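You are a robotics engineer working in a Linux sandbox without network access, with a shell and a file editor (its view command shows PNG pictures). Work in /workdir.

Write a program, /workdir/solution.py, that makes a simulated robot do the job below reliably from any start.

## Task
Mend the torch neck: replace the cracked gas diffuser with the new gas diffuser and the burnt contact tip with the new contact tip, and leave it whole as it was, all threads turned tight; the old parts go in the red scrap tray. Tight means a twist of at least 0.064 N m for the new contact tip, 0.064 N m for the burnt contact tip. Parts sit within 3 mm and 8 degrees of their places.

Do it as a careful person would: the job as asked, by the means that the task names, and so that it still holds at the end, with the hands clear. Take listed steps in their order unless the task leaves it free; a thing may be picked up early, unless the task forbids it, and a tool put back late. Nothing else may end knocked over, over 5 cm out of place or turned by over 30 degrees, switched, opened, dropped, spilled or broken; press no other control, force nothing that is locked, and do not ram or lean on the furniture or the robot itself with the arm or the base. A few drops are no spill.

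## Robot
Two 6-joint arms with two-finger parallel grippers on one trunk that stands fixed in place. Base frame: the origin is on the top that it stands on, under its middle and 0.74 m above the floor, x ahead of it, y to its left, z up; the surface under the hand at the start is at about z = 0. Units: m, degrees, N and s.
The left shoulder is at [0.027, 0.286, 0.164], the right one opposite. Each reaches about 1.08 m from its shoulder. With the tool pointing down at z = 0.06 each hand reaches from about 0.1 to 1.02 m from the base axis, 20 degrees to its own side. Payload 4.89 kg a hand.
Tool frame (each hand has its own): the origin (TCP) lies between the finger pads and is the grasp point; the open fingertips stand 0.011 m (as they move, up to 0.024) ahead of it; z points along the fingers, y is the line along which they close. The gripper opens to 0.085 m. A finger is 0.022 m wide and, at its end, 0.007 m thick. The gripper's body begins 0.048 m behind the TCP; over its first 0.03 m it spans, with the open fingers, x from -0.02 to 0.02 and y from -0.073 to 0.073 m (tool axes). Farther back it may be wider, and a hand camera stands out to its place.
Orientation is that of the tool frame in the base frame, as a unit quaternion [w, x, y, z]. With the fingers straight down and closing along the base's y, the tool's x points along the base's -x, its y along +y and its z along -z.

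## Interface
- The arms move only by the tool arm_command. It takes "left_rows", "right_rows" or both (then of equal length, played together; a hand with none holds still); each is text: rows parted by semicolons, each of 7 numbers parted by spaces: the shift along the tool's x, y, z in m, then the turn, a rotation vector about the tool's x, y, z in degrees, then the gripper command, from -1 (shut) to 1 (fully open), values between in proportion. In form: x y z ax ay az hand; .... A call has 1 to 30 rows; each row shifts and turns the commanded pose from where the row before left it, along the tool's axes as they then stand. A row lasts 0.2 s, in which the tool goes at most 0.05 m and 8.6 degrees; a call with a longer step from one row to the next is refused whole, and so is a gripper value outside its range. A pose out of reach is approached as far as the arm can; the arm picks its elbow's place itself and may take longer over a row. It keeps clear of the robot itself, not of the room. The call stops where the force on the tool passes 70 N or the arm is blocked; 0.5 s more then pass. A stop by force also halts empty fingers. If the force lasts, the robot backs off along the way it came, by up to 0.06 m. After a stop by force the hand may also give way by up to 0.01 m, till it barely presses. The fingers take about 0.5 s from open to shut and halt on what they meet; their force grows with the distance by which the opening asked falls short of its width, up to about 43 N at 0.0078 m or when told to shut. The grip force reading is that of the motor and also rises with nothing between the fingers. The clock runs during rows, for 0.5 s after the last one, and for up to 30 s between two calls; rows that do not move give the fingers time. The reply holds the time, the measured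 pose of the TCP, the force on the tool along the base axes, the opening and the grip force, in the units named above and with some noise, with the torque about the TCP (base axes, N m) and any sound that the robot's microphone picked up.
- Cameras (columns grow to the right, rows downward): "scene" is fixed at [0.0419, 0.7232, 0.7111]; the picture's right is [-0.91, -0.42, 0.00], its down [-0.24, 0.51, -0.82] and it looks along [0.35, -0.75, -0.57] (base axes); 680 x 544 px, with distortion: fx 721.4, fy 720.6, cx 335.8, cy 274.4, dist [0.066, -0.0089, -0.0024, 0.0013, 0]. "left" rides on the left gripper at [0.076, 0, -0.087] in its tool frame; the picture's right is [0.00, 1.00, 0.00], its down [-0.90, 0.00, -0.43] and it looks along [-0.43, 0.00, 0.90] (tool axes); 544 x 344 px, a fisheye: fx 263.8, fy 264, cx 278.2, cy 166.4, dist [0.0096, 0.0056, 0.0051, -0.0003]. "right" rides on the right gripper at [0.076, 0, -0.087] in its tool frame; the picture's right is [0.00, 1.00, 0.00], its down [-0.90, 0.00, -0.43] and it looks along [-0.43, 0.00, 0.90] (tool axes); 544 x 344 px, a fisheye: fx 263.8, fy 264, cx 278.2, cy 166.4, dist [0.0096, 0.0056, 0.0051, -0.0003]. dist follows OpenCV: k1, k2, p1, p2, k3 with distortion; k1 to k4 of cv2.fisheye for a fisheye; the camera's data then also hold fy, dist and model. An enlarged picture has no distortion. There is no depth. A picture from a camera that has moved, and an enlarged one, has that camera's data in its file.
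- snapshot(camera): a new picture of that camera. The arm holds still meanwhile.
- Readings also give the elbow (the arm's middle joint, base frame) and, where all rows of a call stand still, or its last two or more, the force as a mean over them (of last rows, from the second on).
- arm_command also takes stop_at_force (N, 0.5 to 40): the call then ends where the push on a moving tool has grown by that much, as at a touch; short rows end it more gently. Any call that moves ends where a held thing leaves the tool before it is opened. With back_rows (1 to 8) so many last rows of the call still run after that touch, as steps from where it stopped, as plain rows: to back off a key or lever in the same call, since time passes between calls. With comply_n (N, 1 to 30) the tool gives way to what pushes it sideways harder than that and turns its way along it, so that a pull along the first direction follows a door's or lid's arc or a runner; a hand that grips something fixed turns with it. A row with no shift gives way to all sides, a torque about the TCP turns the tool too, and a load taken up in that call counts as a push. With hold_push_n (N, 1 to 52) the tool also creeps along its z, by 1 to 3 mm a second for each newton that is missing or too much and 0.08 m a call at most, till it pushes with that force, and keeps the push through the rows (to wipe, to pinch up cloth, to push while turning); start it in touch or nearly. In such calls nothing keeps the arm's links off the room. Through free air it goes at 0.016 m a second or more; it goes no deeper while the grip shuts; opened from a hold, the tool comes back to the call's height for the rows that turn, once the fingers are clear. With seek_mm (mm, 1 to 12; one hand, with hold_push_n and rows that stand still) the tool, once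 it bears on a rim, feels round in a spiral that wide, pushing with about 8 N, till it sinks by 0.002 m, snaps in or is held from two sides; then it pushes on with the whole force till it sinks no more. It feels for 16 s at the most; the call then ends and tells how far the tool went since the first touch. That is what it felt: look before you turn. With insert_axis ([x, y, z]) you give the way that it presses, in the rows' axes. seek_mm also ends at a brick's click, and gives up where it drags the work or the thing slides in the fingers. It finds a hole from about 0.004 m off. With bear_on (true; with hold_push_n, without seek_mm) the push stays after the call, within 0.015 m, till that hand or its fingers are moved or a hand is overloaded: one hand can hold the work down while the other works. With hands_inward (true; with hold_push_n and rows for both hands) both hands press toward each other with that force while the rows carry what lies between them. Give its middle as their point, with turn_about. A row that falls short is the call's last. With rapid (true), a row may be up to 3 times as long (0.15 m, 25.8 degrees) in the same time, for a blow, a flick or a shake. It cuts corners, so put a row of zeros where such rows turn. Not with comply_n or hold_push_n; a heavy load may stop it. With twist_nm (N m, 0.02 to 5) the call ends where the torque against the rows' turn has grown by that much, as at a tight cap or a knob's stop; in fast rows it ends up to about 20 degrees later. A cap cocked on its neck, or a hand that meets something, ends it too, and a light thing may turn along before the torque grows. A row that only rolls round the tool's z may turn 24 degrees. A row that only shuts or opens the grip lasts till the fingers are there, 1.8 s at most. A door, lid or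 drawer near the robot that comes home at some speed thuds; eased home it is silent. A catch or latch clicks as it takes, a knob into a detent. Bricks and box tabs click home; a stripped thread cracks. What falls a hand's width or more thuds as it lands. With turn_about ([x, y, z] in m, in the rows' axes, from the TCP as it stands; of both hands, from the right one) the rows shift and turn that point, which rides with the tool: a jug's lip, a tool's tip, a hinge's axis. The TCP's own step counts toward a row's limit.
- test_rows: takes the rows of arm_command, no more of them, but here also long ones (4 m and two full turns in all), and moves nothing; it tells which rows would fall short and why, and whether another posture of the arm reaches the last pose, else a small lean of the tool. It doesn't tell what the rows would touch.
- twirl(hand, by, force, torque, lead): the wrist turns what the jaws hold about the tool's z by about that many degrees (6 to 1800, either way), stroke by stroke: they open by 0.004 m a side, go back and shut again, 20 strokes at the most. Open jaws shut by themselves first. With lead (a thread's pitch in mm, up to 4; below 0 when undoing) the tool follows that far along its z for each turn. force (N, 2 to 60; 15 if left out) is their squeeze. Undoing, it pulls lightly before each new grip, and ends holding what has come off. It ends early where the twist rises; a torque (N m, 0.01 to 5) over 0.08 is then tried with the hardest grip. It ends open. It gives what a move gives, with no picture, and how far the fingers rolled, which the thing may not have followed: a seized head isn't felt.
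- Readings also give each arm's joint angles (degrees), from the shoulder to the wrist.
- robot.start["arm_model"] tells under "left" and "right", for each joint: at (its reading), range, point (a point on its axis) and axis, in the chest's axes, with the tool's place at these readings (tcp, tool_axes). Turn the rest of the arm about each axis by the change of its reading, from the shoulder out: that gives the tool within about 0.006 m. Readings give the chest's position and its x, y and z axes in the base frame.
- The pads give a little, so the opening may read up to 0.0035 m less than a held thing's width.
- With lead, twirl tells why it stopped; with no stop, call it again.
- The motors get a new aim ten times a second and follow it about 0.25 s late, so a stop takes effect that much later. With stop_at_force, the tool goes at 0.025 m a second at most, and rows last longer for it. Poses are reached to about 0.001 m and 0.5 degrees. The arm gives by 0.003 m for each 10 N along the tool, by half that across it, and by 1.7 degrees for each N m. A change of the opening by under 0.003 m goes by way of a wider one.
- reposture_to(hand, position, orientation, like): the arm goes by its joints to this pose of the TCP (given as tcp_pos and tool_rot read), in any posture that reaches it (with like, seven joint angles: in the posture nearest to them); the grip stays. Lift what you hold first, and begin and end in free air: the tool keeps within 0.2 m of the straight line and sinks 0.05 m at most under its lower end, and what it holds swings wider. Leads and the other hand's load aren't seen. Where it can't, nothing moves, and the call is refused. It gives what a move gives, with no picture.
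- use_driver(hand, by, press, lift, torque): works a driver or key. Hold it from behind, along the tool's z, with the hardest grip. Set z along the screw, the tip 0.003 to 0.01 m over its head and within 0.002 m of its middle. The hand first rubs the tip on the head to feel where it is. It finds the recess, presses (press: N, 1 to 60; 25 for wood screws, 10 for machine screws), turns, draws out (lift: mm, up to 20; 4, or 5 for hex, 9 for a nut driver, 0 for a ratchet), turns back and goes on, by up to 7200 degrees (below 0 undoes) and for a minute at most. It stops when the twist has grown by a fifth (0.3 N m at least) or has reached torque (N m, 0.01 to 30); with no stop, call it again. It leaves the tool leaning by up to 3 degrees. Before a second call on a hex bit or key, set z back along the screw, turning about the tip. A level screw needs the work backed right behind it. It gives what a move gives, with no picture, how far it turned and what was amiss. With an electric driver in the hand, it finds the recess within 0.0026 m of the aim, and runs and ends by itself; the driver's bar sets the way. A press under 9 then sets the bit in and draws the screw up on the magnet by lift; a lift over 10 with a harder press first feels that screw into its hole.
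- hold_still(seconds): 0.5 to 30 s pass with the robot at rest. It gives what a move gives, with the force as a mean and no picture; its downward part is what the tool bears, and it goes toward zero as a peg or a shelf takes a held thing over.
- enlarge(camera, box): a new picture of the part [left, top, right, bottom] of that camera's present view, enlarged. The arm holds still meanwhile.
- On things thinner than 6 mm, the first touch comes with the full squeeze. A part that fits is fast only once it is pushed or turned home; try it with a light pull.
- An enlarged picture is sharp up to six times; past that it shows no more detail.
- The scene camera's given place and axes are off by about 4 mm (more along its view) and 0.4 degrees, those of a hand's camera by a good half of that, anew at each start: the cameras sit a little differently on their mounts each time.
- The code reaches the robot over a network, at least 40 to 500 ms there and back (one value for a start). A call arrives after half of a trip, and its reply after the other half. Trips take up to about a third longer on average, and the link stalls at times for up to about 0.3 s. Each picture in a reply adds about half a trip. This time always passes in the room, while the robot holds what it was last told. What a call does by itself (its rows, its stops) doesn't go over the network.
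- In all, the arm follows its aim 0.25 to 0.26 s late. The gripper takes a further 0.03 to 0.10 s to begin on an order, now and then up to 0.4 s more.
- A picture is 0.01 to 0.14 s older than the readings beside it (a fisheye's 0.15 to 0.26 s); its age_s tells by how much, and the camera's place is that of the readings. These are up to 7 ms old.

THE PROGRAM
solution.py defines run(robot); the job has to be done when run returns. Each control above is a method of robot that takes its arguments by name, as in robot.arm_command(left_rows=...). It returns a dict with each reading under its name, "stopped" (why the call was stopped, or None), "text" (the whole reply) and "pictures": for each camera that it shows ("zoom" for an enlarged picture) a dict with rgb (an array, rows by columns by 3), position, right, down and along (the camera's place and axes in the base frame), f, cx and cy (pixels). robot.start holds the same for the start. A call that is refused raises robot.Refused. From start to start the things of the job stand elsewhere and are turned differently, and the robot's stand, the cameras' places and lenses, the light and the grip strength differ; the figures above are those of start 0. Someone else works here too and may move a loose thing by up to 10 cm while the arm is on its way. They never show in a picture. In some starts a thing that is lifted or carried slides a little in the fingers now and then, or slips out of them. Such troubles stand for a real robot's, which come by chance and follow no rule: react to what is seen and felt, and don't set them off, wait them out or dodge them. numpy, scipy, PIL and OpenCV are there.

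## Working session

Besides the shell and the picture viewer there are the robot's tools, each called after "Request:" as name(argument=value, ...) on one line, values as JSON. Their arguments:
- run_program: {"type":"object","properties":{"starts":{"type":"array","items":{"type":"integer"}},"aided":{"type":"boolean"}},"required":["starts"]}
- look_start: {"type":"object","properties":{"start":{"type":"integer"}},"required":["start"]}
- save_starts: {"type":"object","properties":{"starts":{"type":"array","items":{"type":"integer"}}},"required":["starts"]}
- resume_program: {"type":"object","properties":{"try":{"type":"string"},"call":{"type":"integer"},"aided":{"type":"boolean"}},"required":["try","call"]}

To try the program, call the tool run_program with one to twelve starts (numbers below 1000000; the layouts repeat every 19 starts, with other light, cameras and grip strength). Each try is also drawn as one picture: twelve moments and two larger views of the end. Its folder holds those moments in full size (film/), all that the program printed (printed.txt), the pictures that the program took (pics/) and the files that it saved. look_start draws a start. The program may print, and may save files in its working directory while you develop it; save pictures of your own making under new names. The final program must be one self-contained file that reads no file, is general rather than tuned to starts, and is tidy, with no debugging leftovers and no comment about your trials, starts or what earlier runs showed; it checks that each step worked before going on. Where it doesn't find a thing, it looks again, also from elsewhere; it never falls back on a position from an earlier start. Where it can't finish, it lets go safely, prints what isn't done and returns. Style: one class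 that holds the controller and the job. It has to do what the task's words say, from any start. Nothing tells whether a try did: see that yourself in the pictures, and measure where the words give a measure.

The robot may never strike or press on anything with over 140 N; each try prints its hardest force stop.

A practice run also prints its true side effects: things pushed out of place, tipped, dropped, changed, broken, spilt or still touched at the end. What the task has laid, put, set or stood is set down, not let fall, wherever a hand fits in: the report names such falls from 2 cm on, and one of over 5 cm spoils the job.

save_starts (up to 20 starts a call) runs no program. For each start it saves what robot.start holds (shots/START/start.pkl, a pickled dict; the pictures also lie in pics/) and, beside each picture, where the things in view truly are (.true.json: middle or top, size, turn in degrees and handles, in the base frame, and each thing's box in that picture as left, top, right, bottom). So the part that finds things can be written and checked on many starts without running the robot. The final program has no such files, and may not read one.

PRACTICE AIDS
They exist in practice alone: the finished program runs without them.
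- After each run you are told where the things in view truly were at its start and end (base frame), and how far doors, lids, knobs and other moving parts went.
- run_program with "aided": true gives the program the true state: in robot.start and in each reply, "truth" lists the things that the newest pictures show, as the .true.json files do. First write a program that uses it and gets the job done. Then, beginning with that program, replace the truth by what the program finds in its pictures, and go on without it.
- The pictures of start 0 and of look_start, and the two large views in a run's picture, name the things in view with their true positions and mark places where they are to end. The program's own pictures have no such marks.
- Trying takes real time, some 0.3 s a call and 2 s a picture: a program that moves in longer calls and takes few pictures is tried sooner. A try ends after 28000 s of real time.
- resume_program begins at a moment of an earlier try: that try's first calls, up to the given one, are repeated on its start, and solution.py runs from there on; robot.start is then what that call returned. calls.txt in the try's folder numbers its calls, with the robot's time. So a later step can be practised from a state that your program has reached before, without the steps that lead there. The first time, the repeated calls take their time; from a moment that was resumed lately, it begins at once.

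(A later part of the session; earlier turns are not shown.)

```bash
cd /workdir; cat src/b_vision.py
```

```text
# -------------------------------------------------------------------------------------- vision

def camera_of(picture):
    axes = np.column_stack([picture[k] for k in ("right", "down", "along")])
    return pose_of(picture["position"], Rotation.from_matrix(axes).as_matrix())


def make_view(picture, camera, mount):
    """A picture with its geometry; mount is the camera's true pose relative to the nominal one."""
    aim = np.linalg.inv(camera) @ camera_of(picture)
    fisheye = np.asarray(picture["dist"], float) if picture.get("model") == "fisheye" else None
    rgb = np.asarray(picture["rgb"], np.float32)[:None if fisheye is None else ROWS_ABOVE_FINGERS]
    return SimpleNamespace(
        camera=camera, aim=aim, pose=camera @ mount @ aim, rgb=rgb, smooth=cv2.GaussianBlur(rgb, (0, 0), 1.0),
        focal=np.array([picture["f"], picture.get("fy", picture["f"])], float),
        centre=np.array([picture["cx"], picture["cy"]], float), fisheye=fisheye, gripper=None)


def project(view, points):
    """Pixel coordinates of points in the base frame."""
    local = (np.asarray(points, float) - view.pose[:3, 3]) @ view.pose[:3, :3]
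    if view.fisheye is None:
        return local[..., :2] / np.maximum(local[..., 2:], 1e-6) * view.focal + view.centre
    angle = np.arctan2(np.linalg.norm(local[..., :2], axis=-1), local[..., 2])
    bent = angle * np.polyval([*view.fisheye[::-1], 1.0], np.minimum(angle, 1.5) ** 2)
    return unit(local[..., :2]) * bent[..., None] * view.focal + view.centre


def back_project(view, pixel, point, normal):
    """Where a pixel's ray in an enlarged picture meets the plane through point with that normal."""
    eye, ray = view.pose[:3, 3], view.pose[:3, :3] @ [*((pixel - view.centre) / view.focal), 1]
    return eye + ray * ((point - eye) @ normal) / (ray @ normal)


def pixels_per_mm(view, point):
    return view.focal[0] * MM / max((point - view.pose[:3, 3]) @ view.pose[:3, 2], 0.02)


def sample(image, pixels):
    """An image's values at pixel coordinates (rows by columns by 2)."""
    return cv2.remap(image, np.asarray(pixels, np.float32), None, cv2.INTER_LINEAR,
                     borderMode=cv2.BORDER_REPLICATE)


def in_picture(view, pixels):
    return np.all((pixels >= 2) & (pixels < np.array(view.rgb.shape[1::-1]) - 3), axis=-1)


def tone_of(rgb, table):
    red, green, blue = np.moveaxis(np.log((rgb + 2) / (table + 2)), -1, 0)
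    return np.stack([red - green, blue - green, (red + green + blue) / 3], -1).astype(np.float32)


def likeness(tone, colour):
    """How much tones resemble a colour, from 0 to 1."""
    return np.exp(-0.5 * (((tone - colour.tone) / colour.spread) ** 2).sum(-1)).astype(np.float32)


def from_above(views, images, height):
    """The mean of the views' images over the table's cells, as if all lay at that height."""
    total = count = 0
    for view, image in zip(views, images):
        pixels = project(view, TABLE + height * UP)
        seen = in_picture(view, pixels) & (np.linalg.norm(pixels - view.centre, axis=-1) < view.focal[0])
        total, count = total + sample(image, pixels) * seen, count + seen
    return (total / np.maximum(count, 1)).astype(np.float32)


def scan(views, table, fixture):
    """Where a fixture stands, and how well the views agree with that (1 at best)."""
    images = [np.minimum(4 * likeness(tone_of(v.rgb, table), fixture.colour), 2) - 1 for v in views]
    pad = int(np.linalg.norm(fixture.probes[:, :2], axis=1).max() / CELL) + 2
    maps = {z: np.pad(from_above(views, images, z), pad) for z in set(fixture.probes[:, 2])}
    rows, columns = TABLE.shape[:2]
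    found = []
    for angle in fixture.turns:
        cells = np.rint(fixture.probes[:, :3] @ turn(angle * UP).T / CELL).astype(int) + pad
        score = sum(maps[z][v:v + rows, u:u + columns] * np.float32(sign)
                    for (u, v, _), (z, sign) in zip(cells, fixture.probes[:, 2:]))
        _, best, _, (u, v) = cv2.minMaxLoc(score)
        found.append((pose_of(TABLE[v, u], turn(angle * UP)), best / len(cells)))
    return max(found, key=lambda item: item[1])


def material(shape, points):
    """Which points (the part's frame, mm) lie within the part."""
    z, radius = points[..., 2], np.linalg.norm(points[..., :2], axis=-1)
    outer = np.interp(z, *np.transpose(shape.outer))
    if shape.hexagon:
        low, high, flats = shape.hexagon
        off_flat = np.arctan2(points[..., 1], points[..., 0]) % (np.pi / 3) - np.pi / 6
        outer = np.where((z > low + 0.1) & (z < high - 0.1), flats / 2 / np.cos(off_flat), outer)
    bore = np.interp(z, *np.transpose(shape.bore))
    return ((z > 0.1) & (z < shape.outer[-1][0] - 0.1) & (radius < outer - 0.1)
            & ((radius > bore + 0.1) | (bore == 0)))


def on_circle(z, radius, angle):
    return np.stack([radius * np.cos(angle), radius * np.sin(angle), z + 0 * angle], -1)


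def outline(shape, eye, step):
    """Points and tangents of the edges that show from eye (the part's frame, mm)."""
    points, tangents = [], []

    def line(a, b):
        count = max(1, int(np.linalg.norm(b - a) / step))
        points.append(a + (np.arange(count)[:, None] + 0.5) / count * (b - a))
        tangents.append(np.tile(unit(b - a), (count, 1)))

    for z, radius in shape.rings:
        angles = np.linspace(0, 2 * np.pi, max(8, int(2 * np.pi * radius / step)), endpoint=False)
        points.append(on_circle(z, radius, angles))
        tangents.append(on_circle(0, 1, angles + np.pi / 2))
    for (z0, r0), (z1, r1) in zip(shape.outer, shape.outer[1:]):
        if z1 - z0 > 2:
            cosine = (r0 + (r1 - r0) / (z1 - z0) * (eye[2] - z0)) / max(np.hypot(*eye[:2]), 1e-6)
            for side in (-1, 1) if abs(cosine) < 1 else ():
                angle = np.arctan2(eye[1], eye[0]) + side * np.arccos(cosine)
                line(on_circle(z0, r0, angle), on_circle(z1, r1, angle))
    if shape.hexagon:
        *heights, flats = shape.hexagon
        lower, upper = (on_circle(z, flats / np.sqrt(3), np.arange(7) * np.pi / 3) for z in heights)
        for k in range(6):
            line(lower[k], lower[k + 1])
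            line(upper[k], upper[k + 1])
            line(lower[k], upper[k])
    points, tangents = np.concatenate(points), np.concatenate(tangents)
    along_sight = np.r_[0.3, 0.6, 1:12, 12:length_of(shape) / MM + 5:2.5]
    seen = ~material(shape, points[:, None] + unit(eye - points)[:, None] * along_sight[:, None]).any(1)
    return points[seen], tangents[seen]


def drawn_edges(view, shape, pose, step):
    """A part's visible edge points in its own frame and in pixels, and their normals in pixels.

    Of a part in the gripper, the edges next to the finger pads are left out.
    """
    points, tangents = outline(shape, placed(np.linalg.inv(pose), view.pose[:3, 3]) / MM, step)
    if view.gripper is not None:
        free = np.abs(points @ pose[:3, :3].T @ view.gripper[:3, 1]) < shape.width / 2 - 1.6
        points, tangents = points[free], tangents[free]
    pixels = project(view, placed(pose, points * MM))
    along = unit(project(view, placed(pose, (points + 0.1 * tangents) * MM)) - pixels)
    return points * MM, pixels, along[:, ::-1] * [1, -1]


def nearest_edges(view, pixels, normals, reach):
    """For each point, the offset along its normal to the likeliest edge, and that edge's weight."""
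    steps = np.arange(-int(reach) - 3, int(reach) + 4.0)
    track = pixels[:, None] + normals[:, None] * steps[:, None]
    sideways = 1.5 * normals[:, None, ::-1] * [1, -1]
    left, centre, right = (sample(view.smooth, track + k * sideways) for k in (-1, 0, 1))
    slope = np.linalg.norm(np.gradient((left + centre + right) / 3, axis=1), axis=2)
    peaks = (slope >= np.roll(slope, 1, 1)) & (slope > np.roll(slope, -1, 1))
    peaks &= slope > 0.5 * np.linalg.norm(left - right, axis=2)
    strength = np.maximum(slope * peaks - 0.8, 0)
    strength /= strength + 3.0
    best = np.argmax((strength * np.exp(-(steps / reach) ** 2))[:, 1:-1], 1) + 1
    rows = np.arange(len(best))
    a, b, c = (slope[rows, best + k] for k in (-1, 0, 1))
    offsets = steps[best] + np.clip(0.5 * (c - a) / np.maximum(2 * b - a - c, 1e-6), -0.5, 0.5)
    return offsets, strength[rows, best] * in_picture(view, pixels)


def support_in(view, shape, pose):
    """The share of a part's edges that a view shows."""
    reach = max(0.6 * pixels_per_mm(view, middle_of(shape, pose)), 3.0)
    offsets, weights = nearest_edges(view, *drawn_edges(view, shape, pose, 0.7)[1:], reach)
    return np.mean(weights * np.exp(-(offsets / (0.6 * reach)) ** 2 / 2))


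def fit(views, shape, pose, freedom, basis=np.eye(3), mount=None):
    """Pull a part's model onto the edges in some views; gives its pose and its support.

    freedom: how far it may shift (mm) and turn (degrees) along the axes of basis. Given a first
    guess of the camera's mount, that is estimated too.
    """
    spread = np.array([*freedom, *(() if mount is None else (2.5, 2.5, 5, 0.25, 0.25, 0.25))], float)
    middle = middle_of(shape, pose)

    def solved(x):
        x = x * spread
        true_mount = None if mount is None else mount @ pose_of(x[6:9] * MM, turn(x[9:]))
        for view in () if mount is None else views:
            view.pose = view.camera @ true_mount @ view.aim
        spin = basis @ x[3:6]
        if not shape.hexagon:
            spin -= pose[:3, 2] * (pose[:3, 2] @ spin)
        return shifted(turned(pose, spin, middle), basis @ x[:3] * MM), true_mount

    def misfit(x):
        now, _ = solved(x)
        return np.concatenate([((project(view, placed(now, points)) - edges) * normals).sum(1) / span
                               for view, points, edges, normals, span in matches])

    x = np.zeros(len(spread))
    for window in (1.3, 1.0, 0.75, 0.55, 0.4, 0.3, 0.3, 0.3):
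        now, _ = solved(x)
        matches, weights = [], []
        for view in views:
            points, pixels, normals = drawn_edges(view, shape, now, 0.7)
            reach = max(window * pixels_per_mm(view, middle), 2.0)
            offsets, weight = nearest_edges(view, pixels, normals, reach)
            matches.append((view, points, pixels + normals * offsets[:, None], normals, reach / 2))
            weights.append(weight)
        weights = np.concatenate(weights)
        for _ in range(2):
            error = misfit(x)
            jacobian = np.column_stack([(misfit(x + 1e-3 * d) - error) / 1e-3 for d in np.eye(len(x))])
            weighted = jacobian.T * weights / (1 + error ** 2) ** 2
            x = x - np.linalg.solve(weighted @ jacobian + np.eye(len(x)), weighted @ error + x)
    now, true_mount = solved(x)
    support = np.mean([support_in(view, shape, now) for view in views])
    return SimpleNamespace(pose=now, support=support, mount=true_mount)


def edge_maps(view, shrink):
    """For eight directions, how well each pixel of the shrunken picture lies on such an edge."""
    small = cv2.resize(view.rgb, None, fx=shrink, fy=shrink, interpolation=cv2.INTER_AREA)
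    dy, dx = np.gradient(cv2.GaussianBlur(small, (0, 0), 0.8), axis=(0, 1))
    slopes = [np.linalg.norm(dx * np.cos(a) + dy * np.sin(a), axis=2) for a in np.arange(8) * np.pi / 8]
    strengths = [np.maximum(slopes[k] - 1.3 * slopes[k - 4] - 1.0, 0) for k in range(8)]
    return [cv2.GaussianBlur((s / (s + 6.0)).astype(np.float32), (0, 0), 0.7) for s in strengths]


def hunt(view, shape, guesses, reach, normal=UP, keep=4):
    """Slide guessed poses within a plane by up to reach; gives those that cover most edges."""
    scale = pixels_per_mm(view, middle_of(shape, guesses[0]))
    shrink = min(1.0, 1 / (0.45 * scale))
    span = int(reach / MM * scale * shrink) + 1
    pad = 2 * span + 2
    maps = [np.pad(m, pad) for m in edge_maps(view, shrink)]
    limit = np.array(maps[0].shape[::-1]) - span - 1
    found = []
    for pose in guesses:
        _, pixels, normals = drawn_edges(view, shape, pose, 1.5)
        cells = np.clip(np.rint((pixels + 0.5) * shrink - 0.5).astype(int) + pad, span, limit)
        bins = np.rint(np.arctan2(normals[:, 1], normals[:, 0]) / (np.pi / 8)).astype(int) % 8
        score = sum(maps[k][v - span:v + span + 1, u - span:u + span + 1] for (u, v), k in zip(cells, bins))
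        _, best, _, where = cv2.minMaxLoc(score / len(cells))
        middle = middle_of(shape, pose)
        pixel = project(view, middle) + (np.array(where) - span) / shrink
        found.append((best, shifted(pose, back_project(view, pixel, middle, normal) - middle)))
    return [pose for _, pose in sorted(found, key=lambda item: -item[0])[:keep]]


def tone_at(view, table, shape, pose):
    """The tone that a picture shows where a part would be."""
    heights, angles = np.meshgrid(np.linspace(0.15, 0.95, 12) * length_of(shape) / MM, np.arange(24) / 3.8)
    points = on_circle(heights, 0.85 * np.interp(heights, *np.transpose(shape.outer)), angles)
    return np.median(tone_of(sample(view.smooth, project(view, placed(pose, points * MM))), table), (0, 1))


def unmasked(view, solids):
    """A picture of ones, with zeros where balls (x, y, z, radius) are in front."""
    mask = np.ones(view.rgb.shape[:2], np.float32)
    radii = 1.4 * view.focal[0] * solids[:, 3] / np.linalg.norm(solids[:, :3] - view.pose[:3, 3], axis=1)
    for pixel, radius in zip(np.rint(project(view, solids[:, :3])).astype(int), np.rint(radii).astype(int)):
        if radius > 1:
            cv2.circle(mask, pixel.tolist(), int(radius), 0, -1)
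    return mask


def likely_spots(views, table, part, solids, expected, count):
    """Points over the table where the views show a round patch of a part's size and hue, best first."""
    size, images, masks = part.shape.width * 0.4, [], [unmasked(view, solids) for view in views]
    for view, mask in zip(views, masks):
        ground = cv2.medianBlur(view.rgb.astype(np.uint8), 2 * int(1.6 * size) + 1).astype(np.float32)
        contrast = np.abs(np.log((view.rgb + 10) / (ground + 10))).max(2)
        tones = [tone_of(np.maximum(view.rgb + k * (view.rgb - ground), 0), table) for k in (0, 0.3, 0.7)]
        hue = np.max([likeness(tone * [1, 1, 0] + UP * part.colour.tone, part.colour) for tone in tones], 0)
        patch = cv2.GaussianBlur(hue * np.clip(contrast / 0.15 - 0.3, 0, 1) * mask, (0, 0), 0.5 * size)
        (yy, xy), (_, xx) = (np.gradient(slope) for slope in np.gradient(patch))
        flattest_bend = -(xx + yy) / 2 - np.hypot((xx - yy) / 2, xy)
        images.append(size * np.sqrt(np.maximum(flattest_bend, 0)) * mask)
    plan = from_above(views, images, 0.018) / np.maximum(from_above(views, masks, 0.018), 0.6)
    plan *= 1 + np.exp(-(np.linalg.norm((TABLE - expected)[..., :2], axis=2) / 0.25) ** 2)
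    rows, columns = np.nonzero((plan == cv2.dilate(plan, np.ones((13, 13)))) & (plan > 0.2))
    best = np.argsort(-plan[rows, columns])[:count]
    return list(TABLE[rows[best], columns[best]])
```

```bash
cd /workdir; sed -n 1,420p src/c_class.py
```

```text
# ---------------------------------------------------------------------- the controller and the job

class TorchMender:
    """Drives the robot through the repair. A step that fails raises RuntimeError and is taken up again."""

    def __init__(self, robot):
        self.robot, self.state = robot, robot.start
        self.aim, self.opening = self.tool(), OPEN
        self.held = self.hold = None
        picture = robot.start["pictures"]["right"]
        self.picture_size = np.array(picture["rgb"].shape[1::-1])
        self.camera = np.linalg.inv(self.tool()) @ camera_of(picture)
        self.mount = np.eye(4)
        self.lens = make_view(picture, camera_of(picture), self.mount)
        self.surveys, self.mishaps = 0, []
        self.table = self.stand = self.tray = self.peg_plate = self.leaflet = self.collar = None
        self.parts = [SimpleNamespace(name=name, shape=shape, colour=colour, pose=None) for name, shape, colour in (
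            ("gas nozzle", NOZZLE, COPPER),
            ("burnt contact tip", TIP, BURNT), ("cracked gas diffuser", DIFFUSER, SCORCHED),
            ("new contact tip", TIP, COPPER), ("new gas diffuser", DIFFUSER, WHITE))]
        self.nozzle, self.old_tip, self.old_diffuser, self.new_tip, self.new_diffuser = self.parts

    # Moving

    def call(self, control, **arguments):
        reply = getattr(self.robot, control)(**arguments)
        if "right_tcp_pos" in reply:
            self.state = reply
        return reply

    def tool(self, hand="right"):
        w, x, y, z = self.state[hand + "_tool_rot"]
        return pose_of(self.state[hand + "_tcp_pos"], Rotation.from_quat([x, y, z, w]).as_matrix())

    def play(self, hand, poses, **options):
        """Lead a tool from the first pose through the others; gives the reason if it stopped."""
        for first in range(0, len(poses) - 1, 30):
            rows = rows_through(poses[first:first + 31], self.opening)
            stopped = self.call("arm_command", **{hand + "_rows": rows}, **options)["stopped"]
            if stopped:
                return stopped
        return None

    def follow(self, poses, **options):
        """As play, for the right tool. Rows count from its aim, which it misses a little every time."""
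        stopped = self.play("right", [self.aim, *poses], **options)
        on_course = not stopped and "hold_push_n" not in options and distance(self.tool(), poses[-1]) < 0.008
        self.aim = poses[-1] if on_course else self.tool()
        if self.held and self.state["right_gripper_width"] < (self.held.shape.width - 4) * MM:
            name, self.held = self.held.name, None
            raise RuntimeError(f"the {name} slipped out of the fingers")
        return stopped

    def move(self, goal, step=0.045):
        stopped = self.follow(between(self.aim, goal, step))
        if stopped or distance(self.tool(), goal) > 0.012:
            raise RuntimeError(stopped or "the arm fell short of its aim")

    def settle(self, goal):
        """Go slowly to a pose near by, and correct a part of what the arm misses it by."""
        for _ in range(3):
            if distance(self.tool(), goal) < 0.8 * MM and distance(self.aim, goal) < 0.8 * MM:
                return
            self.aim = shifted(self.aim, 0.4 * (self.tool() - self.aim)[:3, 3])
            self.move(goal, 0.003)

    def press(self, goal, force, step=0.002):
        """Go toward a pose until the push has grown by force; tells whether it did."""
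        return bool(self.follow(between(self.aim, goal, step), stop_at_force=force))

    def set_fingers(self, opening):
        self.opening = opening
        self.follow([self.aim])

    def park_left_arm(self):
        """Swing the left arm back, out of the right one's way."""
        tool, base = self.tool("left"), ARM_BASES["left"]
        outward = unit((tool[:3, 3] - base) * [1, 1, 0])
        high = pose_of(base + 0.36 * outward + 0.55 * UP, tool[:3, :3])
        arc = [turned(high, a * UP, base) for a in np.linspace(0, 140 - bearing(outward), 30)]
        if self.play("left", [tool, *between(tool, high, 0.045)]) or self.play("left", arc):
            raise RuntimeError("the left arm was stopped")

    # Planning

    def obstacles(self, reaching_for=None):
        """All that the hand keeps off, as balls, but for the part that it reaches for."""
        on_torch = reaching_for is not None and self.is_on_torch(reaching_for)
        bodies = [(self.stand, STAND.body), (None if on_torch else self.stand, STEM), (self.tray, TRAY.body),
                  (self.peg_plate, PEG_PLATE.body), (self.leaflet, LEAFLET.body)]
        fixtures = [np.column_stack([placed(pose, body[:, :3]), body[:, 3]])
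                    for pose, body in bodies if pose is not None]
        parts = [balls_of(part.shape, part.pose) for part in self.parts if part.pose is not None
                 and part is not reaching_for and not (on_torch and self.is_on_torch(part))]
        return np.vstack([TRUNK, FAR_LIMIT, *fixtures, *parts])

    def room(self, tool, obstacles, opening=None):
        load = balls_of(self.held.shape, tool @ self.hold) if self.held else None
        return gaps(tool, opening or self.state["right_gripper_width"], obstacles, load)

    def is_clear(self, way, obstacles):
        """Whether a way keeps its distance, or next to its ends at least as much as they have."""
        stops = [self.aim, *way]
        needs = [np.minimum(self.room(stop, obstacles), CLEARANCE) for stop in stops]
        return (all(need.min() == CLEARANCE for need in needs[1:-1]) and all(
            np.all(self.room(pose, obstacles) > np.minimum(needs[k], needs[k + 1]) - 1.5 * MM)
            for k in range(len(way)) for pose in between(stops[k], stops[k + 1], 0.015)))

    def can_reach(self, way):
        poses = [self.aim]
        for goal in way:
            leg = between(poses[-1], goal, 0.05)
            poses += leg[::-(len(leg) // 5 + 1)][::-1]
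        return "every row is in reach" in self.call("test_rows", right_rows=rows_through(poses, self.opening))["text"]

    def route(self, goal, *beyond):
        """Stops on a clear way to goal, from where the poses beyond are in reach too; or None."""
        start, obstacles = self.aim, self.obstacles()
        ways = [[goal], *([raised(start, z), raised(goal, z), goal] for z in (0.12, 0.2, 0.28, 0.36))]
        lowest = next((way for way in ways if self.is_clear(way, obstacles)), None)
        if lowest is None or self.can_reach([*lowest, *beyond]):
            return lowest
        up, over = raised(start, 0.3), raised(goal, 0.3)
        midway = hand_pose([0.27, np.clip((up[1, 3] + over[1, 3]) / 2, -0.12, 0.25), 0.3], heading_of(over))
        detour = [up, midway, over, goal]
        return detour if self.is_clear(detour, obstacles) and self.can_reach([*detour, *beyond]) else None

    def approach(self, options, needed=True):
        """Go to the first pose of the first option (a list of poses) that can be run through."""
        refused = []
        for poses in options:
            wrist = backed(poses[-1], WRIST_BEHIND_TCP)
            if sum(distance(wrist, other) < 0.04 for other in refused) >= 3:
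                continue
            way = self.route(*poses)
            if way:
                for stop in way:
                    if not np.allclose(stop, self.aim):
                        self.move(stop)
                return poses
            refused.append(wrist)
        if needed:
            raise RuntimeError("there is no clear way within reach")
        return None

    def ranked(self, options, obstacles, opening=None, sighted=None):
        """Options (a cost and its poses) that touch nothing, the roomiest and handiest first."""
        scored = []
        for cost, poses in options:
            room = np.min([self.room(pose, obstacles, opening) for pose in poses], 0)[:9]
            tool = poses[-1]
            if room.min() < 0 or abs(heading_of(tool) - pan_of(tool)) > 168:
                continue
            wrist = backed(tool, WRIST_BEHIND_TCP)[:2, 3]
            cost += (np.maximum(1 - room / 0.015, 0).sum() + abs(heading_of(tool) - heading_of(self.tool())) / 200
                     + 30 * max(0, 0.33 - np.linalg.norm(wrist - ARM_BASES["right"][:2])))
            cost += sum(distance(tool, other) < 0.025 and angle_between(tool[:3, 0], other[:3, 0]) < 20
                        for other in self.mishaps)
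            if sighted is not None:
                cost += 200 * max(0, 0.015 - sight_gap((poses[0] @ self.camera)[:3, 3], sighted, obstacles))
            scored.append((cost, poses))
        return [poses for _, poses in sorted(scored, key=lambda item: item[0])]

    def surface_under(self, point):
        """The point below another on the table, a plate or the tray's floor."""
        height = max([0] + [z for pose, half_x, half_y, z in (
            (self.stand, 0.043, 0.08, 0.008), (self.peg_plate, 0.049, 0.049, 0.012),
            (self.tray, 0.055, 0.04, TRAY_FLOOR)) if pose is not None and lies_within(pose, half_x, half_y, point)])
        return np.array([*point[:2], height + self.collar[2] - COLLAR_HEIGHT])

    def free_spots(self):
        """Points of the bare table with much room round them, best first."""
        spots = grid(range(140, 401, 20), range(-200, 301, 20), [0], 0)[:, :3]
        obstacles = self.obstacles()
        apart = cdist(spots[:, :2], obstacles[:, :2]) - obstacles[:, 3]
        room, headroom = apart.min(1), apart[:, obstacles[:, 2] > 0.08].min(1)
        poses = [part.pose for part in self.parts if part.pose is not None] + self.mishaps
        shunned = cdist(spots[:, :2], [self.collar[:2], *(pose[:2, 3] for pose in poses)]).min(1)
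        worth = (np.minimum(room, 0.075) + 0.4 * np.minimum(headroom, 0.17) + np.minimum(shunned, 0.11)
                 - 0.08 * np.linalg.norm(spots - self.tool()[:3, 3], axis=1) - 0.2 * np.maximum(0.2 - spots[:, 0], 0))
        chosen = []
        for k in np.argsort(-worth):
            if (len(chosen) < 4 and room[k] > 0.03 and np.linalg.norm(spots[k] - ARM_BASES["right"]) > 0.3
                    and all(np.linalg.norm(spots[k] - other) > 0.045 for other in chosen)
                    and gaps(hand_pose(spots[k] + 0.03 * UP, 0), OPEN, obstacles)[-1] > CLEARANCE):
                chosen.append(self.surface_under(spots[k]))
        return chosen

    # Seeing

    def picture(self, point=None, radius=None):
        """A view from the hand's camera: all of it, or enlarged on a ball round a point."""
        self.call("hold_still", seconds=0.5)
        camera = self.tool() @ self.camera
        if point is None:
            return make_view(self.call("snapshot", camera="right")["pictures"]["right"], camera, self.mount)
        self.lens.pose = camera @ self.mount
        half = np.clip(radius / np.linalg.norm(point - camera[:3, 3]) * self.lens.focal[0], 45, 150)
        centre = np.clip(project(self.lens, point), half + 1, self.picture_size - half - 1)
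        box = [int(v) for v in (*(centre - half), *(centre + half))]
        return make_view(self.call("enlarge", camera="right", box=box)["pictures"]["zoom"], camera, self.mount)

    def overlook(self, point, height=0.33, needed=True):
        """Bring the camera over a point, which it then sees clear of the fingers."""
        offset = self.camera[:3, 3] + [-0.16 * height, 0, height]
        options = [(abs(lean) / 15, [hand_pose(point, heading, lean) @ pose_of(-offset)])
                   for heading in range(-90, 211, 30) for lean in (0, -15, 15)]
        return self.approach(self.ranked(options, self.obstacles(), sighted=point + 0.02 * UP), needed)

    def survey(self):
        """Look over the table, each time from other places, and find the larger things anew."""
        aside = (0, 1, -1)[self.surveys % 3]
        self.surveys += 1
        views = []
        for x, y, heading in SURVEY_STATIONS:
            self.approach([[hand_pose([x + 0.03 * k, y + 0.05 * k, 0.42], heading + 25 * k, 12)]
                           for k in (aside, 0.5, 0)])
            views.append(self.picture())
        seen = [(view, project(view, TABLE[70:260:4, 40:120:4])) for view in views]
        self.table = np.median(np.vstack([sample(v.rgb, pixels)[in_picture(v, pixels)] for v, pixels in seen]), 0)
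        self.take_stock(views)
        return views

    def take_stock(self, views):
        for view in views:
            view.pose = view.camera @ self.mount @ view.aim
        self.tray, self.peg_plate, self.leaflet = (self.spot(views, f) for f in (TRAY, PEG_PLATE, LEAFLET))

    def spot(self, views, fixture):
        pose, score = scan(views, self.table, fixture)
        return pose if score > 0.3 else None

    def match(self, view, part, guesses, reach, freedom, basis=np.eye(3), normal=UP):
        """A part's pose in a view, near one of the guesses; None if it doesn't show there."""
        best = max((fit([view], part.shape, pose, freedom, basis)
                    for pose in hunt(view, part.shape, guesses, reach, normal)), key=lambda found: found.support)
        tone = tone_at(view, self.table, part.shape, best.pose)
        rivals = [other.colour for other in self.parts if other.shape is part.shape] + [TEAL, BLUE]
        fits_colour = part is self.held or max(rivals, key=lambda colour: likeness(tone, colour)) is part.colour
        return best.pose if best.support > LEAST_SUPPORT and fits_colour else None

    def sight_resting(self, part, point, reach):
        """Look for a loose part, standing or lying, within reach of a point."""
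        shape, floor = part.shape, self.surface_under(point)
        view = self.picture(floor + UP * length_of(shape) / 2, reach + 0.6 * length_of(shape))
        for _ in range(2):
            pose = self.match(view, part, resting_poses(shape, floor), reach, (3, 3, 0.1, 0.001, 0.001, 8))
            if pose is None:
                return None
            assumed, floor = floor, self.surface_under(middle_of(shape, pose))
            if floor[2] == assumed[2]:
                break
        return pose if sight_gap(view.pose[:3, 3], middle_of(shape, pose), self.obstacles(part)) > 0.002 else None

    def sight_on_torch(self, part):
        """Look from the side whether a part sits on the torch, at home or higher."""
        home = self.home_of(part)
        middle = middle_of(part.shape, home)
        guesses = [shifted(home @ pose_of(axes=turn(a * UP)), z * UP)
                   for a in range(0, 60, 12 if part.shape.hexagon else 60) for z in (0, 0.012)]
        for heading in (60, 0):
            tool = backed(hand_pose(middle, heading, -25), 0.04 + 0.8 * length_of(part.shape))
            self.approach([[turned(tool, a * UP, middle)] for a in (0, 30, -30, 60)])
            view = self.picture(middle + 0.005 * UP, 0.02 + 0.5 * length_of(part.shape))
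            normal = unit((view.pose[:3, 3] - middle) * [1, 1, 0])
            pose = self.match(view, part, guesses, 0.012, (0.03, 0.03, 3, 0.001, 0.001, 8), normal=normal)
            if pose is not None and np.linalg.norm(pose[:2, 3] - self.collar[:2]) < 0.003:
                return pose
        return None

    def sight_in_hand(self):
        """See how the held part sits in the fingers by now; tells whether it showed.

        Depth shows poorly, so the part counts as slid or tilted only if it clearly is.
        """
        part, tool = self.held, self.tool()
        known, axes = tool @ self.hold, tool[:3, :3]
        view = self.picture(middle_of(part.shape, known), 0.012 + 0.55 * length_of(part.shape))
        view.gripper = tool
        guesses = [turned(known, a * axes[:, 1], placed(known, UP * part.shape.grip * MM)) for a in range(-24, 25, 4)]
        pose = self.match(view, part, guesses, 0.012, (1, 0.5, 3, 0.001, 4, 0.001), axes, axes[:, 0])
        if pose is None:
            return False
        middle = middle_of(part.shape, known)
        level = back_project(view, project(view, middle_of(part.shape, pose)), middle, axes[:, 2])
        has_slid = np.linalg.norm(level - middle) > 0.002
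        guess = shifted(known, (middle_of(part.shape, pose) if has_slid else level) - middle)
        untilted = fit([view], part.shape, guess, (1, 0.5, 3 if has_slid else 0.001, 0.001, 0.001, 0.001), axes)
        has_tilted = (angle_between(pose[:3, 2], known[:3, 2]) > 3.5
                      and support_in(view, part.shape, pose) > untilted.support + 0.06)
        self.hold = np.linalg.inv(tool) @ (pose if has_tilted else untilted.pose)
        return True

    def find(self, part, views=None):
        """Search for a part whose place isn't known: on the torch, then all over the table."""
        expected = self.mishaps[-1][:3, 3] if self.mishaps else self.collar
        if views is None:
            part.pose = self.sight_on_torch(part)
        for _ in range(3):
            if part.pose is not None:
                return
            spots = likely_spots(views or self.survey(), self.table, part, self.obstacles(), expected, 6)
            views = None
            for point in spots:
                if part.pose is None and self.overlook(point, needed=False):
                    part.pose = self.sight_resting(part, point, 0.01 + 0.4 * length_of(part.shape))
        if part.pose is None:
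            raise RuntimeError(f"the {part.name} is nowhere to be seen")

    def find_tray(self):
        if self.tray is not None:
            self.overlook(self.tray[:3, 3])
            self.tray = self.spot([self.picture()], TRAY)
        if self.tray is None:
            self.survey()
        if self.tray is None:
            raise RuntimeError("the scrap tray is nowhere to be seen")

    def find_torch(self, views):
        """Find the stand, and the end of it over which the nozzle is."""
        stand = self.spot(views, STAND)
        if stand is None:
            raise RuntimeError("the torch is nowhere to be seen")
        ends = [stand, stand @ pose_of(axes=turn(180 * UP))]
        necks = [pose_of(placed(end, NECK_ON_STAND)) for end in ends]
        centre = stand[:3, 3] + 0.15 * UP
        self.overlook(centre, 0.27)
        pose = self.match(self.picture(centre, 0.08), self.nozzle, necks, 0.015, (3, 3, 0.1, 0.001, 0.001, 0.001))
        if pose is None:
            raise RuntimeError("the gas nozzle doesn't show on the torch")
        self.stand = ends[int(distance(pose, necks[1]) < distance(pose, necks[0]))]
        self.nozzle.pose = pose

    def calibrate(self):
        """See the nozzle from all round, which gives both the torch's axis and the camera's mount."""
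        guess, upright = self.nozzle.pose, (3, 3, 5, 0.001, 0.001, 0.001)
        top = placed(guess, UP * length_of(NOZZLE))
        views, rows, shifts = [], [0.1 * np.eye(6)], [np.zeros(6)]
        for heading, lean, away in CALIBRATION_VIEWS:
            options = [[backed(hand_pose(top, heading + a, lean), away + more)]
                       for more in (0, 0.03) for a in (0, 25, -25, 50, -50)]
            if not self.approach(options, needed=False):
                continue
            view = self.picture(top - 0.015 * UP, 0.036)
            pose = self.match(view, self.nozzle, [backed(guess, z) for z in (-0.008, 0, 0.008)], 0.015, upright)
            if pose is not None:
                views.append(view)
                rows.append(np.hstack([np.eye(3), -view.pose[:3, :3] @ view.aim[:3, :3].T]))
                shifts.append(pose[:3, 3] - guess[:3, 3])
        if len(views) < 3:
            raise RuntimeError("the gas nozzle doesn't show well enough to measure it")
        shift = np.linalg.lstsq(np.vstack(rows), np.concatenate(shifts), rcond=None)[0]
        found = fit(views, NOZZLE, shifted(guess, shift[:3]), upright, mount=self.mount @ pose_of(shift[3:]))
        if found.support < LEAST_SUPPORT:
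            raise RuntimeError("the views of the gas nozzle don't agree")
        self.mount, self.collar = found.mount, found.pose[:3, 3]
        self.stand = shifted(self.stand, self.collar - placed(self.stand, NECK_ON_STAND))
        for part in (self.nozzle, self.old_tip, self.old_diffuser):
            part.pose = self.home_of(part)

    # Handling

    def home_of(self, part):
        return pose_of(self.collar + UP * part.shape.seat * MM, self.stand[:3, :3])

    def is_on_torch(self, part):
        return (part.pose is not None and part.pose[2, 3] > COLLAR_HEIGHT / 2
                and np.linalg.norm(part.pose[:2, 3] - self.collar[:2]) < 0.005)

    def is_in_tray(self, part):
        return (part.pose is not None and not self.is_on_torch(part)
                and lies_within(self.tray, 0.052, 0.037, middle_of(part.shape, part.pose)))

    def torch_top(self):
        """The height over the collar of the highest thing on the torch."""
        return max([STEM_TOP] + [part.pose[2, 3] + length_of(part.shape) - self.collar[2]
                                 for part in self.parts if self.is_on_torch(part)])

    def foot_height(self):
        """The height of the held part's foot over the collar."""
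        return (self.tool() @ self.hold)[2, 3] - self.collar[2]

    def holding_at(self, foot, heading):
        """The tool's pose that has the held part upright on a point."""
        tool = pose_of(foot) @ np.linalg.inv(self.hold)
        return turned(tool, (heading + 90 - bearing(tool[:3, 1])) * UP, foot)

    def grasps(self, part):
        """The ways to take a part, each a standoff and a grasp; those along its axis first."""
        shape, pose = part.shape, part.pose
        if is_standing(pose):
            headings = bearing(pose[:3, 0]) + np.arange(0, 360, 60 if shape.hexagon else 15)
            leans = [0] if self.is_on_torch(part) else [0, -12, 12, -24, 24, -36, 36]
        else:
            headings = bearing(pose[:3, 2]) + np.add.outer([0, 180], [0, -9, 9, -18, 18]).ravel()
            leans = [0, -7, 7, -14, 14, -22, 22, -33, 33, -45, 45]
        options = []
        for heading, lean in product(headings, leans):
            grasp = grasp_on(shape, pose, heading, lean)
            skew = skew_of(np.linalg.inv(grasp) @ head_up(shape, pose, grasp))
            cost = abs(lean) / 12 if part.colour in (BURNT, SCORCHED) else skew / 12 + 2 * (skew > 4) + 4 * (skew > 50)
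            options.append((cost + 6 * abs(grasp[:3, 1] @ pose[:3, 2]), [standoff_of(shape, pose, grasp), grasp]))
        return self.ranked(options, self.obstacles(part), (shape.width + 14) * MM, middle_of(shape, pose))

    def reach_round(self, part, grasp):
        """Bring the open fingers down round a part from the standoff."""
        if not self.press(grasp, 5, 0.005):
            self.settle(grasp)
        elif distance(self.tool(), grasp) > 0.005:
            raise RuntimeError(f"the fingers met something on the way to the {part.name}")

    def grip(self, part):
        self.set_fingers(0)
        if abs(self.state["right_gripper_width"] / MM - part.shape.width) > 3:
            part.pose = None
            raise RuntimeError(f"the fingers didn't close on the {part.name}")
        self.hold = clamped(part.shape, np.linalg.inv(self.tool()) @ head_up(part.shape, part.pose, self.tool()))
        self.held, part.pose = part, None
```

```bash
cd /workdir; sed -n 420,660p src/c_class.py; cat src/shim.py; cat dev.sh rep.sh slide.py drop.py ed.py
```

```text
        self.held, part.pose = part, None

    def let_go(self):
        """Open the fingers and draw them clear of the part."""
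        part, self.held = self.held, None
        part.pose = self.tool() @ self.hold
        self.set_fingers((part.shape.width + 12) * MM)
        self.move(standoff_of(part.shape, part.pose, self.aim), 0.012)

    def pick_up(self, part):
        """Take a loose part, once two looks agree on its place."""
        self.set_fingers((part.shape.width + 14) * MM)
        for _ in range(5):
            before = part.pose
            _, grasp = self.approach(self.grasps(part))
            part.pose = self.sight_resting(part, middle_of(part.shape, before), 0.012)
            if part.pose is None:
                raise RuntimeError(f"the {part.name} isn't where it was")
            shift = middle_of(part.shape, part.pose) - middle_of(part.shape, before)
            if np.linalg.norm(shift) < 0.002 and abs(part.pose[:3, 2] @ before[:3, 2]) > 0.99:
                self.reach_round(part, shifted(grasp, shift))
                self.grip(part)
                self.move(backed(shifted(self.aim, 0.012 * UP), 0.02), 0.008)
                return
        raise RuntimeError(f"the {part.name} doesn't keep still")

    def twirl(self, way, **options):
        """Turn the tip in (1) or out (-1) until the robot has a reason to stop; gives that reason."""
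        for _ in range(5):
            reply = self.call("twirl", hand="right", by=1800 * way, lead=THREAD_PITCH_MM * way, force=25, **options)
            if reply["stopped"]:
                break
        self.aim = self.tool()
        self.opening = 0 if reply["right_finger_force"] > 8 else reply["right_gripper_width"]
        return reply["stopped"] or "the tip turns without end"

    def take_off(self, part):
        """Take a part off the torch: the tip is unscrewed, the others are pulled."""
        self.set_fingers((part.shape.width + 14) * MM)
        self.reach_round(part, self.approach(self.grasps(part))[1])
        if part.shape is TIP:
            hold = np.linalg.inv(self.tool()) @ part.pose
            stopped = self.twirl(-1)
            part.pose = self.tool() @ hold
            if "come off" not in stopped:
                raise RuntimeError(f"the {part.name} didn't come off: {stopped}")
        self.grip(part)
        rise = self.torch_top() + CLEARANCE - self.foot_height()
        if self.press(shifted(self.aim, rise * UP), 30 if part.shape is NOZZLE else 12, 0.004):
            self.let_go()
            raise RuntimeError(f"the {part.name} is stuck")

    def take(self, part):
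        """Get a part into the hand from wherever it is."""
        if self.held is part:
            return
        if part.pose is None:
            self.find(part)
        if self.is_on_torch(part):
            self.take_off(part)
        else:
            self.pick_up(part)

    def set_down(self, spots, leans, rise):
        """Lower the held part onto one of the spots by feel, and let go of it.

        It is stood up, leaning as little as may be, or else laid down.
        """
        shape, options = self.held.shape, []
        for (rank, spot), heading, lean in product(enumerate(spots), range(0, 360, 30), [*leans, -90, 90]):
            tool = self.holding_at(spot, heading)
            tool = turned(tool, lean * tool[:3, 1], spot)
            if angle_between(-UP, tool[:3, 2]) > 65:
                continue
            balls = balls_of(shape, tool @ self.hold)
            tool = shifted(tool, (spot - balls[:, :3].mean(0)) * [1, 1, 0])
            tool = shifted(tool, UP * (spot[2] - lowest_of(shape, tool @ self.hold)))
            options.append((0.5 * rank + abs(lean) / 12, [shifted(tool, rise * UP), shifted(tool, 0.002 * UP)]))
        options = self.ranked(options, self.obstacles(), (shape.width + 12) * MM)
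        _, below = self.approach([over, shifted(down, -0.012 * UP)] for over, down in options)
        if not self.press(below, 3.5) or self.tool()[2, 3] - below[2, 3] > 0.028:
            raise RuntimeError(f"the {self.held.name} didn't come to rest where it should")
        self.let_go()

    def put_aside(self):
        self.sight_in_hand()
        self.set_down(self.free_spots(), [0], 0.025)

    def bring_over_torch(self, part, heading):
        """Carry a part over the torch, held straight; set it down and take it anew if it isn't."""
        for _ in range(4):
            self.take(part)
            if skew_of(self.hold) < 4:
                over = self.collar + UP * (self.torch_top() + 0.02)
                self.approach([[self.holding_at(over, heading + a)] for a in (0, -30, -60)])
                if self.sight_in_hand() and skew_of(self.hold) < 4:
                    return
            self.mishaps.append(self.tool())
            self.put_aside()
        raise RuntimeError(f"the {part.name} doesn't sit straight in the fingers")

    def lower_onto_torch(self, goal):
        """Lower the held part and feel round with it, until its foot is about at goal over the collar."""
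        self.settle(self.holding_at(self.collar + UP * (self.torch_top() + 0.007), heading_of(self.aim)))
        for _ in range(4):
            self.press(shifted(self.aim, UP * (goal - 0.007 - self.foot_height())), 4, 0.003)
            self.follow([self.aim], hold_push_n=8, seek_mm=3, insert_axis=(-self.aim[2, :3]).tolist())
            if self.foot_height() < goal + 0.005:
                return
            self.settle(self.holding_at(self.collar + UP * (self.foot_height() + 0.004), heading_of(self.aim)))
        raise RuntimeError(f"the {self.held.name} doesn't go on")

    def is_home(self, part, tolerance):
        """Look whether a part sits on the torch as low as it should."""
        part.pose = self.sight_on_torch(part)
        return part.pose is not None and part.pose[2, 3] - self.home_of(part)[2, 3] < tolerance

    def start_thread(self):
        """Give the held tip most of a turn under a light push; tells whether a pull then finds it caught."""
        span = heading_of(self.aim) - pan_of(self.aim) + 165
        self.follow([turned(self.aim, -a * UP, self.collar) for a in np.arange(8, span, 8)],
                    hold_push_n=3, twist_nm=TIGHTENING_TORQUE)
        return self.press(shifted(self.aim, 0.008 * UP), 5 + np.clip(self.state["right_force"][2], 0, 5), 0.001)

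    def push_home(self, part):
        """Press on top of a part on the torch with the shut fingers."""
        top = placed(self.home_of(part), UP * length_of(part.shape))
        self.set_fingers(0)
        self.approach([[backed(hand_pose(top, heading_of(self.aim) + a), FINGERTIPS + 0.025)] for a in (0, 30, -30)])
        self.settle(self.aim)
        self.press(shifted(self.aim, -0.045 * UP), 35)
        self.move(raised(self.aim, top[2] + FINGERTIPS + 0.035), 0.012)
        self.set_fingers(0.04)

    # The job

    def look_round(self):
        views = self.survey()
        if self.collar is None:
            self.find_torch(views)
            self.calibrate()
            self.take_stock(views)
        for part in (self.new_tip, self.new_diffuser):
            self.find(part, views)

    def remove_nozzle(self):
        self.take(self.nozzle)
        self.put_aside()

    def scrap(self, part):
        self.take(part)
        self.find_tray()
        self.set_down([self.surface_under(placed(self.tray, [x, 0, 0])) for x in (-0.022, 0.022, 0)],
                      [0, -12, 12, -24, 24], 0.038)
        self.find_tray()
        if not self.is_in_tray(part):
            raise RuntimeError(f"the {part.name} isn't in the tray")

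    def fit_diffuser(self):
        part = self.new_diffuser
        self.bring_over_torch(part, 50)
        self.lower_onto_torch(DIFFUSER.seat * MM)
        self.let_go()
        if not self.is_home(part, 0.002):
            raise RuntimeError("the new gas diffuser isn't seated")

    def fit_tip(self):
        part = self.new_tip
        self.bring_over_torch(part, pan_of(hand_pose(self.collar, 0)) + 160)
        self.lower_onto_torch(THREAD_MOUTH)
        if not self.start_thread():
            raise RuntimeError("the thread of the new contact tip didn't catch")
        self.let_go()
        part.pose[:3, 3] = self.collar + UP * (THREAD_MOUTH - THREAD_PITCH_MM * MM)
        self.reach_round(part, self.approach(self.grasps(part))[1])
        stopped = self.twirl(1, torque=TIGHTENING_TORQUE)
        self.set_fingers((TIP.width + 14) * MM)
        self.move(standoff_of(TIP, part.pose, self.aim), 0.012)
        if not self.is_home(part, 0.001) or "torque" not in stopped:
            raise RuntimeError(f"the new contact tip isn't tight: {stopped}")

    def fit_nozzle(self):
        part = self.nozzle
        if not self.is_on_torch(part) or part.pose[2, 3] - self.collar[2] > NOZZLE_BINDS:
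            self.bring_over_torch(part, 50)
            self.lower_onto_torch(NOZZLE_BINDS - 0.002)
            self.press(shifted(self.aim, -UP * (self.foot_height() + 0.006)), 18)
            self.let_go()
        self.push_home(part)
        if not self.is_home(part, 0.001):
            raise RuntimeError("the gas nozzle isn't seated")

    def back_away(self):
        """After a mishap: let things come to rest, then raise the hand with whatever comes freely."""
        self.call("hold_still", seconds=2)
        if not self.held:
            self.set_fingers(min(OPEN, max(self.state["right_gripper_width"] + 0.01, 0.03)))
        if self.aim[2, 3] < 0.3 and self.press(backed(self.aim, 0.06), 15, 0.005) and self.held:
            self.let_go()

    def persevere(self, step):
        """Take a step, and take it up again after a mishap; tells whether it got done."""
        for attempt in range(6):
            try:
                if attempt:
                    self.back_away()
                step()
                return True
            except (RuntimeError, self.robot.Refused) as trouble:
                print("Trouble:", trouble)
                self.mishaps.append(self.tool())
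        return False

    def mend(self):
        steps = [
            ("move the left arm aside", self.park_left_arm),
            ("find the torch and the new parts", self.look_round),
            ("take the gas nozzle off", self.remove_nozzle),
            ("scrap the burnt contact tip", lambda: self.scrap(self.old_tip)),
            ("scrap the cracked gas diffuser", lambda: self.scrap(self.old_diffuser)),
            ("fit the new gas diffuser", self.fit_diffuser),
            ("screw the new contact tip in", self.fit_tip),
            ("put the gas nozzle back on", self.fit_nozzle)]
        while steps and self.persevere(steps[0][1]):
            steps.pop(0)
        self.persevere(self.withdraw)
        print("Not done: " + "; ".join(name for name, _ in steps) if steps else "The torch neck is mended.")

    def withdraw(self):
        if self.held:
            self.put_aside()
        self.approach([[raised(self.aim, 0.34)], [hand_pose([0.3, -0.15, 0.4], 0)]])


def run(robot):
    TorchMender(robot).mend()


# ---- dev shim
import re, builtins, pickle, time, traceback, sys
np.set_printoptions(precision=4, suppress=True, linewidth=200)
_f = open('out.txt', 'w')
_LOG = []
def log(*a): builtins.print(*a, file=_f, flush=True)
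def print(*a): log('##', *a); builtins.print(*a)
def f1(v, n=1): return '[' + ' '.join('%.*f' % (n, x) for x in v) + ']'
_fit, _match = fit, TorchMender.match
_last = []
def fit(*a, **k):
    r = _fit(*a, **k); _last.append(r); return r
class Dev(TorchMender):
    n = 0
    T = {}
    def call(s, control, **a):
        who = [f.name for f in traceback.extract_stack()[:-1] if f.name not in ('call', 'play', 'follow', 'run', 'mend', 'persevere', '<lambda>', '<module>', '_dcall') and hasattr(TorchMender, f.name)]
        r = super().call(control, **a); s.n += 1
        for t in r.get('truth', []): s.T[t['name']] = t
        if control == 'test_rows':
            if 'every row' not in r['text']: log(s.n, 'test_rows', r['text'][:160].replace('\n', ' '))
        elif control in ('snapshot', 'enlarge'):
            c = dict(list(r['pictures'].values())[0]); c['png'] = cv2.imencode('.jpg', c.pop('rgb')[..., ::-1], [cv2.IMWRITE_JPEG_QUALITY, 97])[1]
            _LOG.append(dict(tag='/'.join(who), n=s.n, cam=c, truth=r.get('truth', []), tool=s.tool(), mount=s.mount, camera=s.tool() @ s.camera, table=s.table, w=s.state['right_gripper_width'], fits=[]))
        elif control != 'hold_still':
            t = s.tool()
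            log(s.n, '%.0f' % r['time_s'], '/'.join(who[-3:]), f1(t[:3, 3] * 1000), 'h%.0f l%.0f' % (heading_of(t), angle_between(-UP, t[:3, 2])), 'F', f1(r['right_force']), 'Tz %.2f' % r['right_wrist_torque'][2], 'w %.1f' % (r['right_gripper_width'] * 1000),
                ('foot %.1f' % (s.foot_height() * 1000)) if s.held else '', re.sub(r'stopped in row (\d+) .right hand.: the force on the tool changed by.*', r'STOP\1', r['stopped'] or '')[:120], r.get('heard') or '', r.get('fingers rolled') or '', ('SEEK ' + ' | '.join(l for l in r['text'].split('\n') if not l.startswith(('time_s','left_','right_','chest')))) if 'seek_mm' in a else '')
        return r
    def match(s, view, part, guesses, *a, **k):
        _last.clear(); t0 = time.time()
        p = _match(s, view, part, guesses, *a, **k)
        b = max(_last, key=lambda r: r.support); t = s.T.get(part.name)
        tone = tone_at(view, s.table, part.shape, b.pose)
        e = ''
        if t and 'centre' in t: e = 'err ' + f1((middle_of(part.shape, b.pose) - t['centre']) * 1000) + ' tilt %s' % t.get('tilt')
        log('   MATCH', len(_LOG) - 1, part.name, 'OK' if p is not None else 'FAIL', 'sup', f1([r.support for r in _last], 2), f1(middle_of(part.shape, b.pose) * 1000), 'tilt %.1f' % angle_between(UP, b.pose[:3, 2]), 'tone', f1(tone, 2), e, '%.1fs' % (time.time() - t0))
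        _LOG[-1]['fits'].append((part.name, b.pose, b.support, p is not None, guesses, a, k))
        return p
    def sight_in_hand(s):
        h0 = s.hold.copy(); ok = super().sight_in_hand()
        log('   HOLD', s.held.name, ok, f1(middle_of(s.held.shape, h0) * 1000), '->', f1(middle_of(s.held.shape, s.hold) * 1000), 'skew %.1f' % skew_of(s.hold))
        return ok
    def calibrate(s):
        super().calibrate(); log("NEWSCAN"); log('   CALIB', f1(s.collar * 1000), f1(s.mount[:3, 3] * 1000), f1(turn_of(s.mount[:3, :3]), 2), 'sup %.2f' % _last[-1].support)
    def spot(s, views, fixture):
        pose, score = scan(views, s.table, fixture); log('   SCAN', fixture.colour.tone, f1(pose[:2, 3] * 1000), '%.0f' % bearing(pose[:3, 0]), '%.2f' % score)
        return pose if score > 0.3 else None
def run(robot):
    d = Dev(robot); t0 = time.time()
    try:
        d.mend()
    except Exception:
        print(traceback.format_exc())
    print('calls', d.n, 'pics', len(_LOG), 'time', d.state['time_s'], 'real %.0f' % (time.time() - t0))
    pickle.dump(_LOG, open('log.pkl', 'wb'))
cat src/a_model.py src/b_vision.py src/c_class.py > core.py
cat core.py src/shim.py $1 > solution.py
python3 -m py_compile solution.py
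grep -v "settle/move\|approach/move\|set_fingers\|let_go/move\|pick_up/move\|reach_round/press\|SCAN\|test_rows" $1/out.txt | sed 's/tone.*err/err/; s/ F \[/ F[/; s/Tz [-0-9.]* //' | cut -c1-150

_sr = Dev.sight_resting
_st = {}
_rr = Dev.reach_round
def _reach(s, part, grasp):
    if not _st: _st['rng'] = np.random.default_rng(int(abs(s.robot.start['right_tcp_pos'][0]) * 1e4) + 5); _st['done'] = set()
    names = [f.name for f in traceback.extract_stack()]
    if 'pick_up' in names and part.name not in _st['done']:
        _st['done'].add(part.name); g = _st['rng']
        dz, dx, tilt = g.uniform(-3, 6), g.uniform(-2, 2), g.choice([0, 1]) * g.uniform(-8, 8)
        print('SLIDE', part.name, '%.1f %.1f %.1f' % (dz, dx, tilt))
        D = pose_of(dz * MM * UP + dx * MM * grasp[:3, 0]) @ turned(np.eye(4), tilt * grasp[:3, 1], placed(part.pose, UP * part.shape.grip * MM))
        grasp, part.pose = D @ grasp, D @ part.pose
    _rr(s, part, grasp)
Dev.reach_round = _reach

_call = Dev.call
_dropped = {}
def _dcall(s, control, **a):
    if not _dropped:
        _dropped['rng'] = np.random.default_rng(int(abs(s.robot.start['right_tcp_pos'][0]) * 1e4) + SEED)
        _dropped['todo'] = set(_dropped['rng'].choice(NAMES, NDROP, replace=False))
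    names = [f.name for f in traceback.extract_stack()]
    if control == 'arm_command' and s.held and 'approach' in names and s.held.name in _dropped['todo'] and _dropped['rng'].random() < 0.6:
        _dropped['todo'].discard(s.held.name)
        rows = a['right_rows'].split(';'); k = int(_dropped['rng'].integers(1, len(rows) + 1))
        r = _call(s, control, right_rows=';'.join(rows[:k]))
        print('DROP', s.held.name, f1(s.tool()[:3, 3] * 1000, 0))
        _call(s, control, right_rows='0 0 0 0 0 0 %.3f' % (2 * (r['right_gripper_width'] + 0.004) / OPEN - 1))
        return dict(_call(s, control, right_rows='0 0 0 0 0 0 -1'), stopped='dropped')
    return _call(s, control, **a)
Dev.call = _dcall
SEED, NDROP = 1, 2
NAMES = ['gas nozzle', 'burnt contact tip', 'cracked gas diffuser', 'new contact tip', 'new gas diffuser']
import re
def sub(path,old,new,count=1):
    s=open(path).read(); assert s.count(old)>=1,(path,old[:60]); open(path,'w').write(s.replace(old,new,count))
def method(name,new,path='src/c_class.py'):
    s=open(path).read(); m=re.search(r'\n    def '+name+r'\(.*?(?=\n\n    def |\n\n    # |\n\n\ndef )',s,re.S); assert m,name
    open(path,'w').write(s[:m.start()]+('\n'+new.strip('\n') if new else '').rstrip('\n')+s[m.end()+(0 if new else 1):])
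def func(name,new,path):
    s=open(path).read()+'\n\ndef '; m=re.search(r'\ndef '+name+r'\(.*?(?=\n\n\ndef |\n\n\n# )',s,re.S); assert m,name
    s=s[:m.start()]+'\n'+new.strip('\n')+s[m.end():]; open(path,'w').write(s[:-6])
A,B,C='src/a_model.py','src/b_vision.py','src/c_class.py'
```

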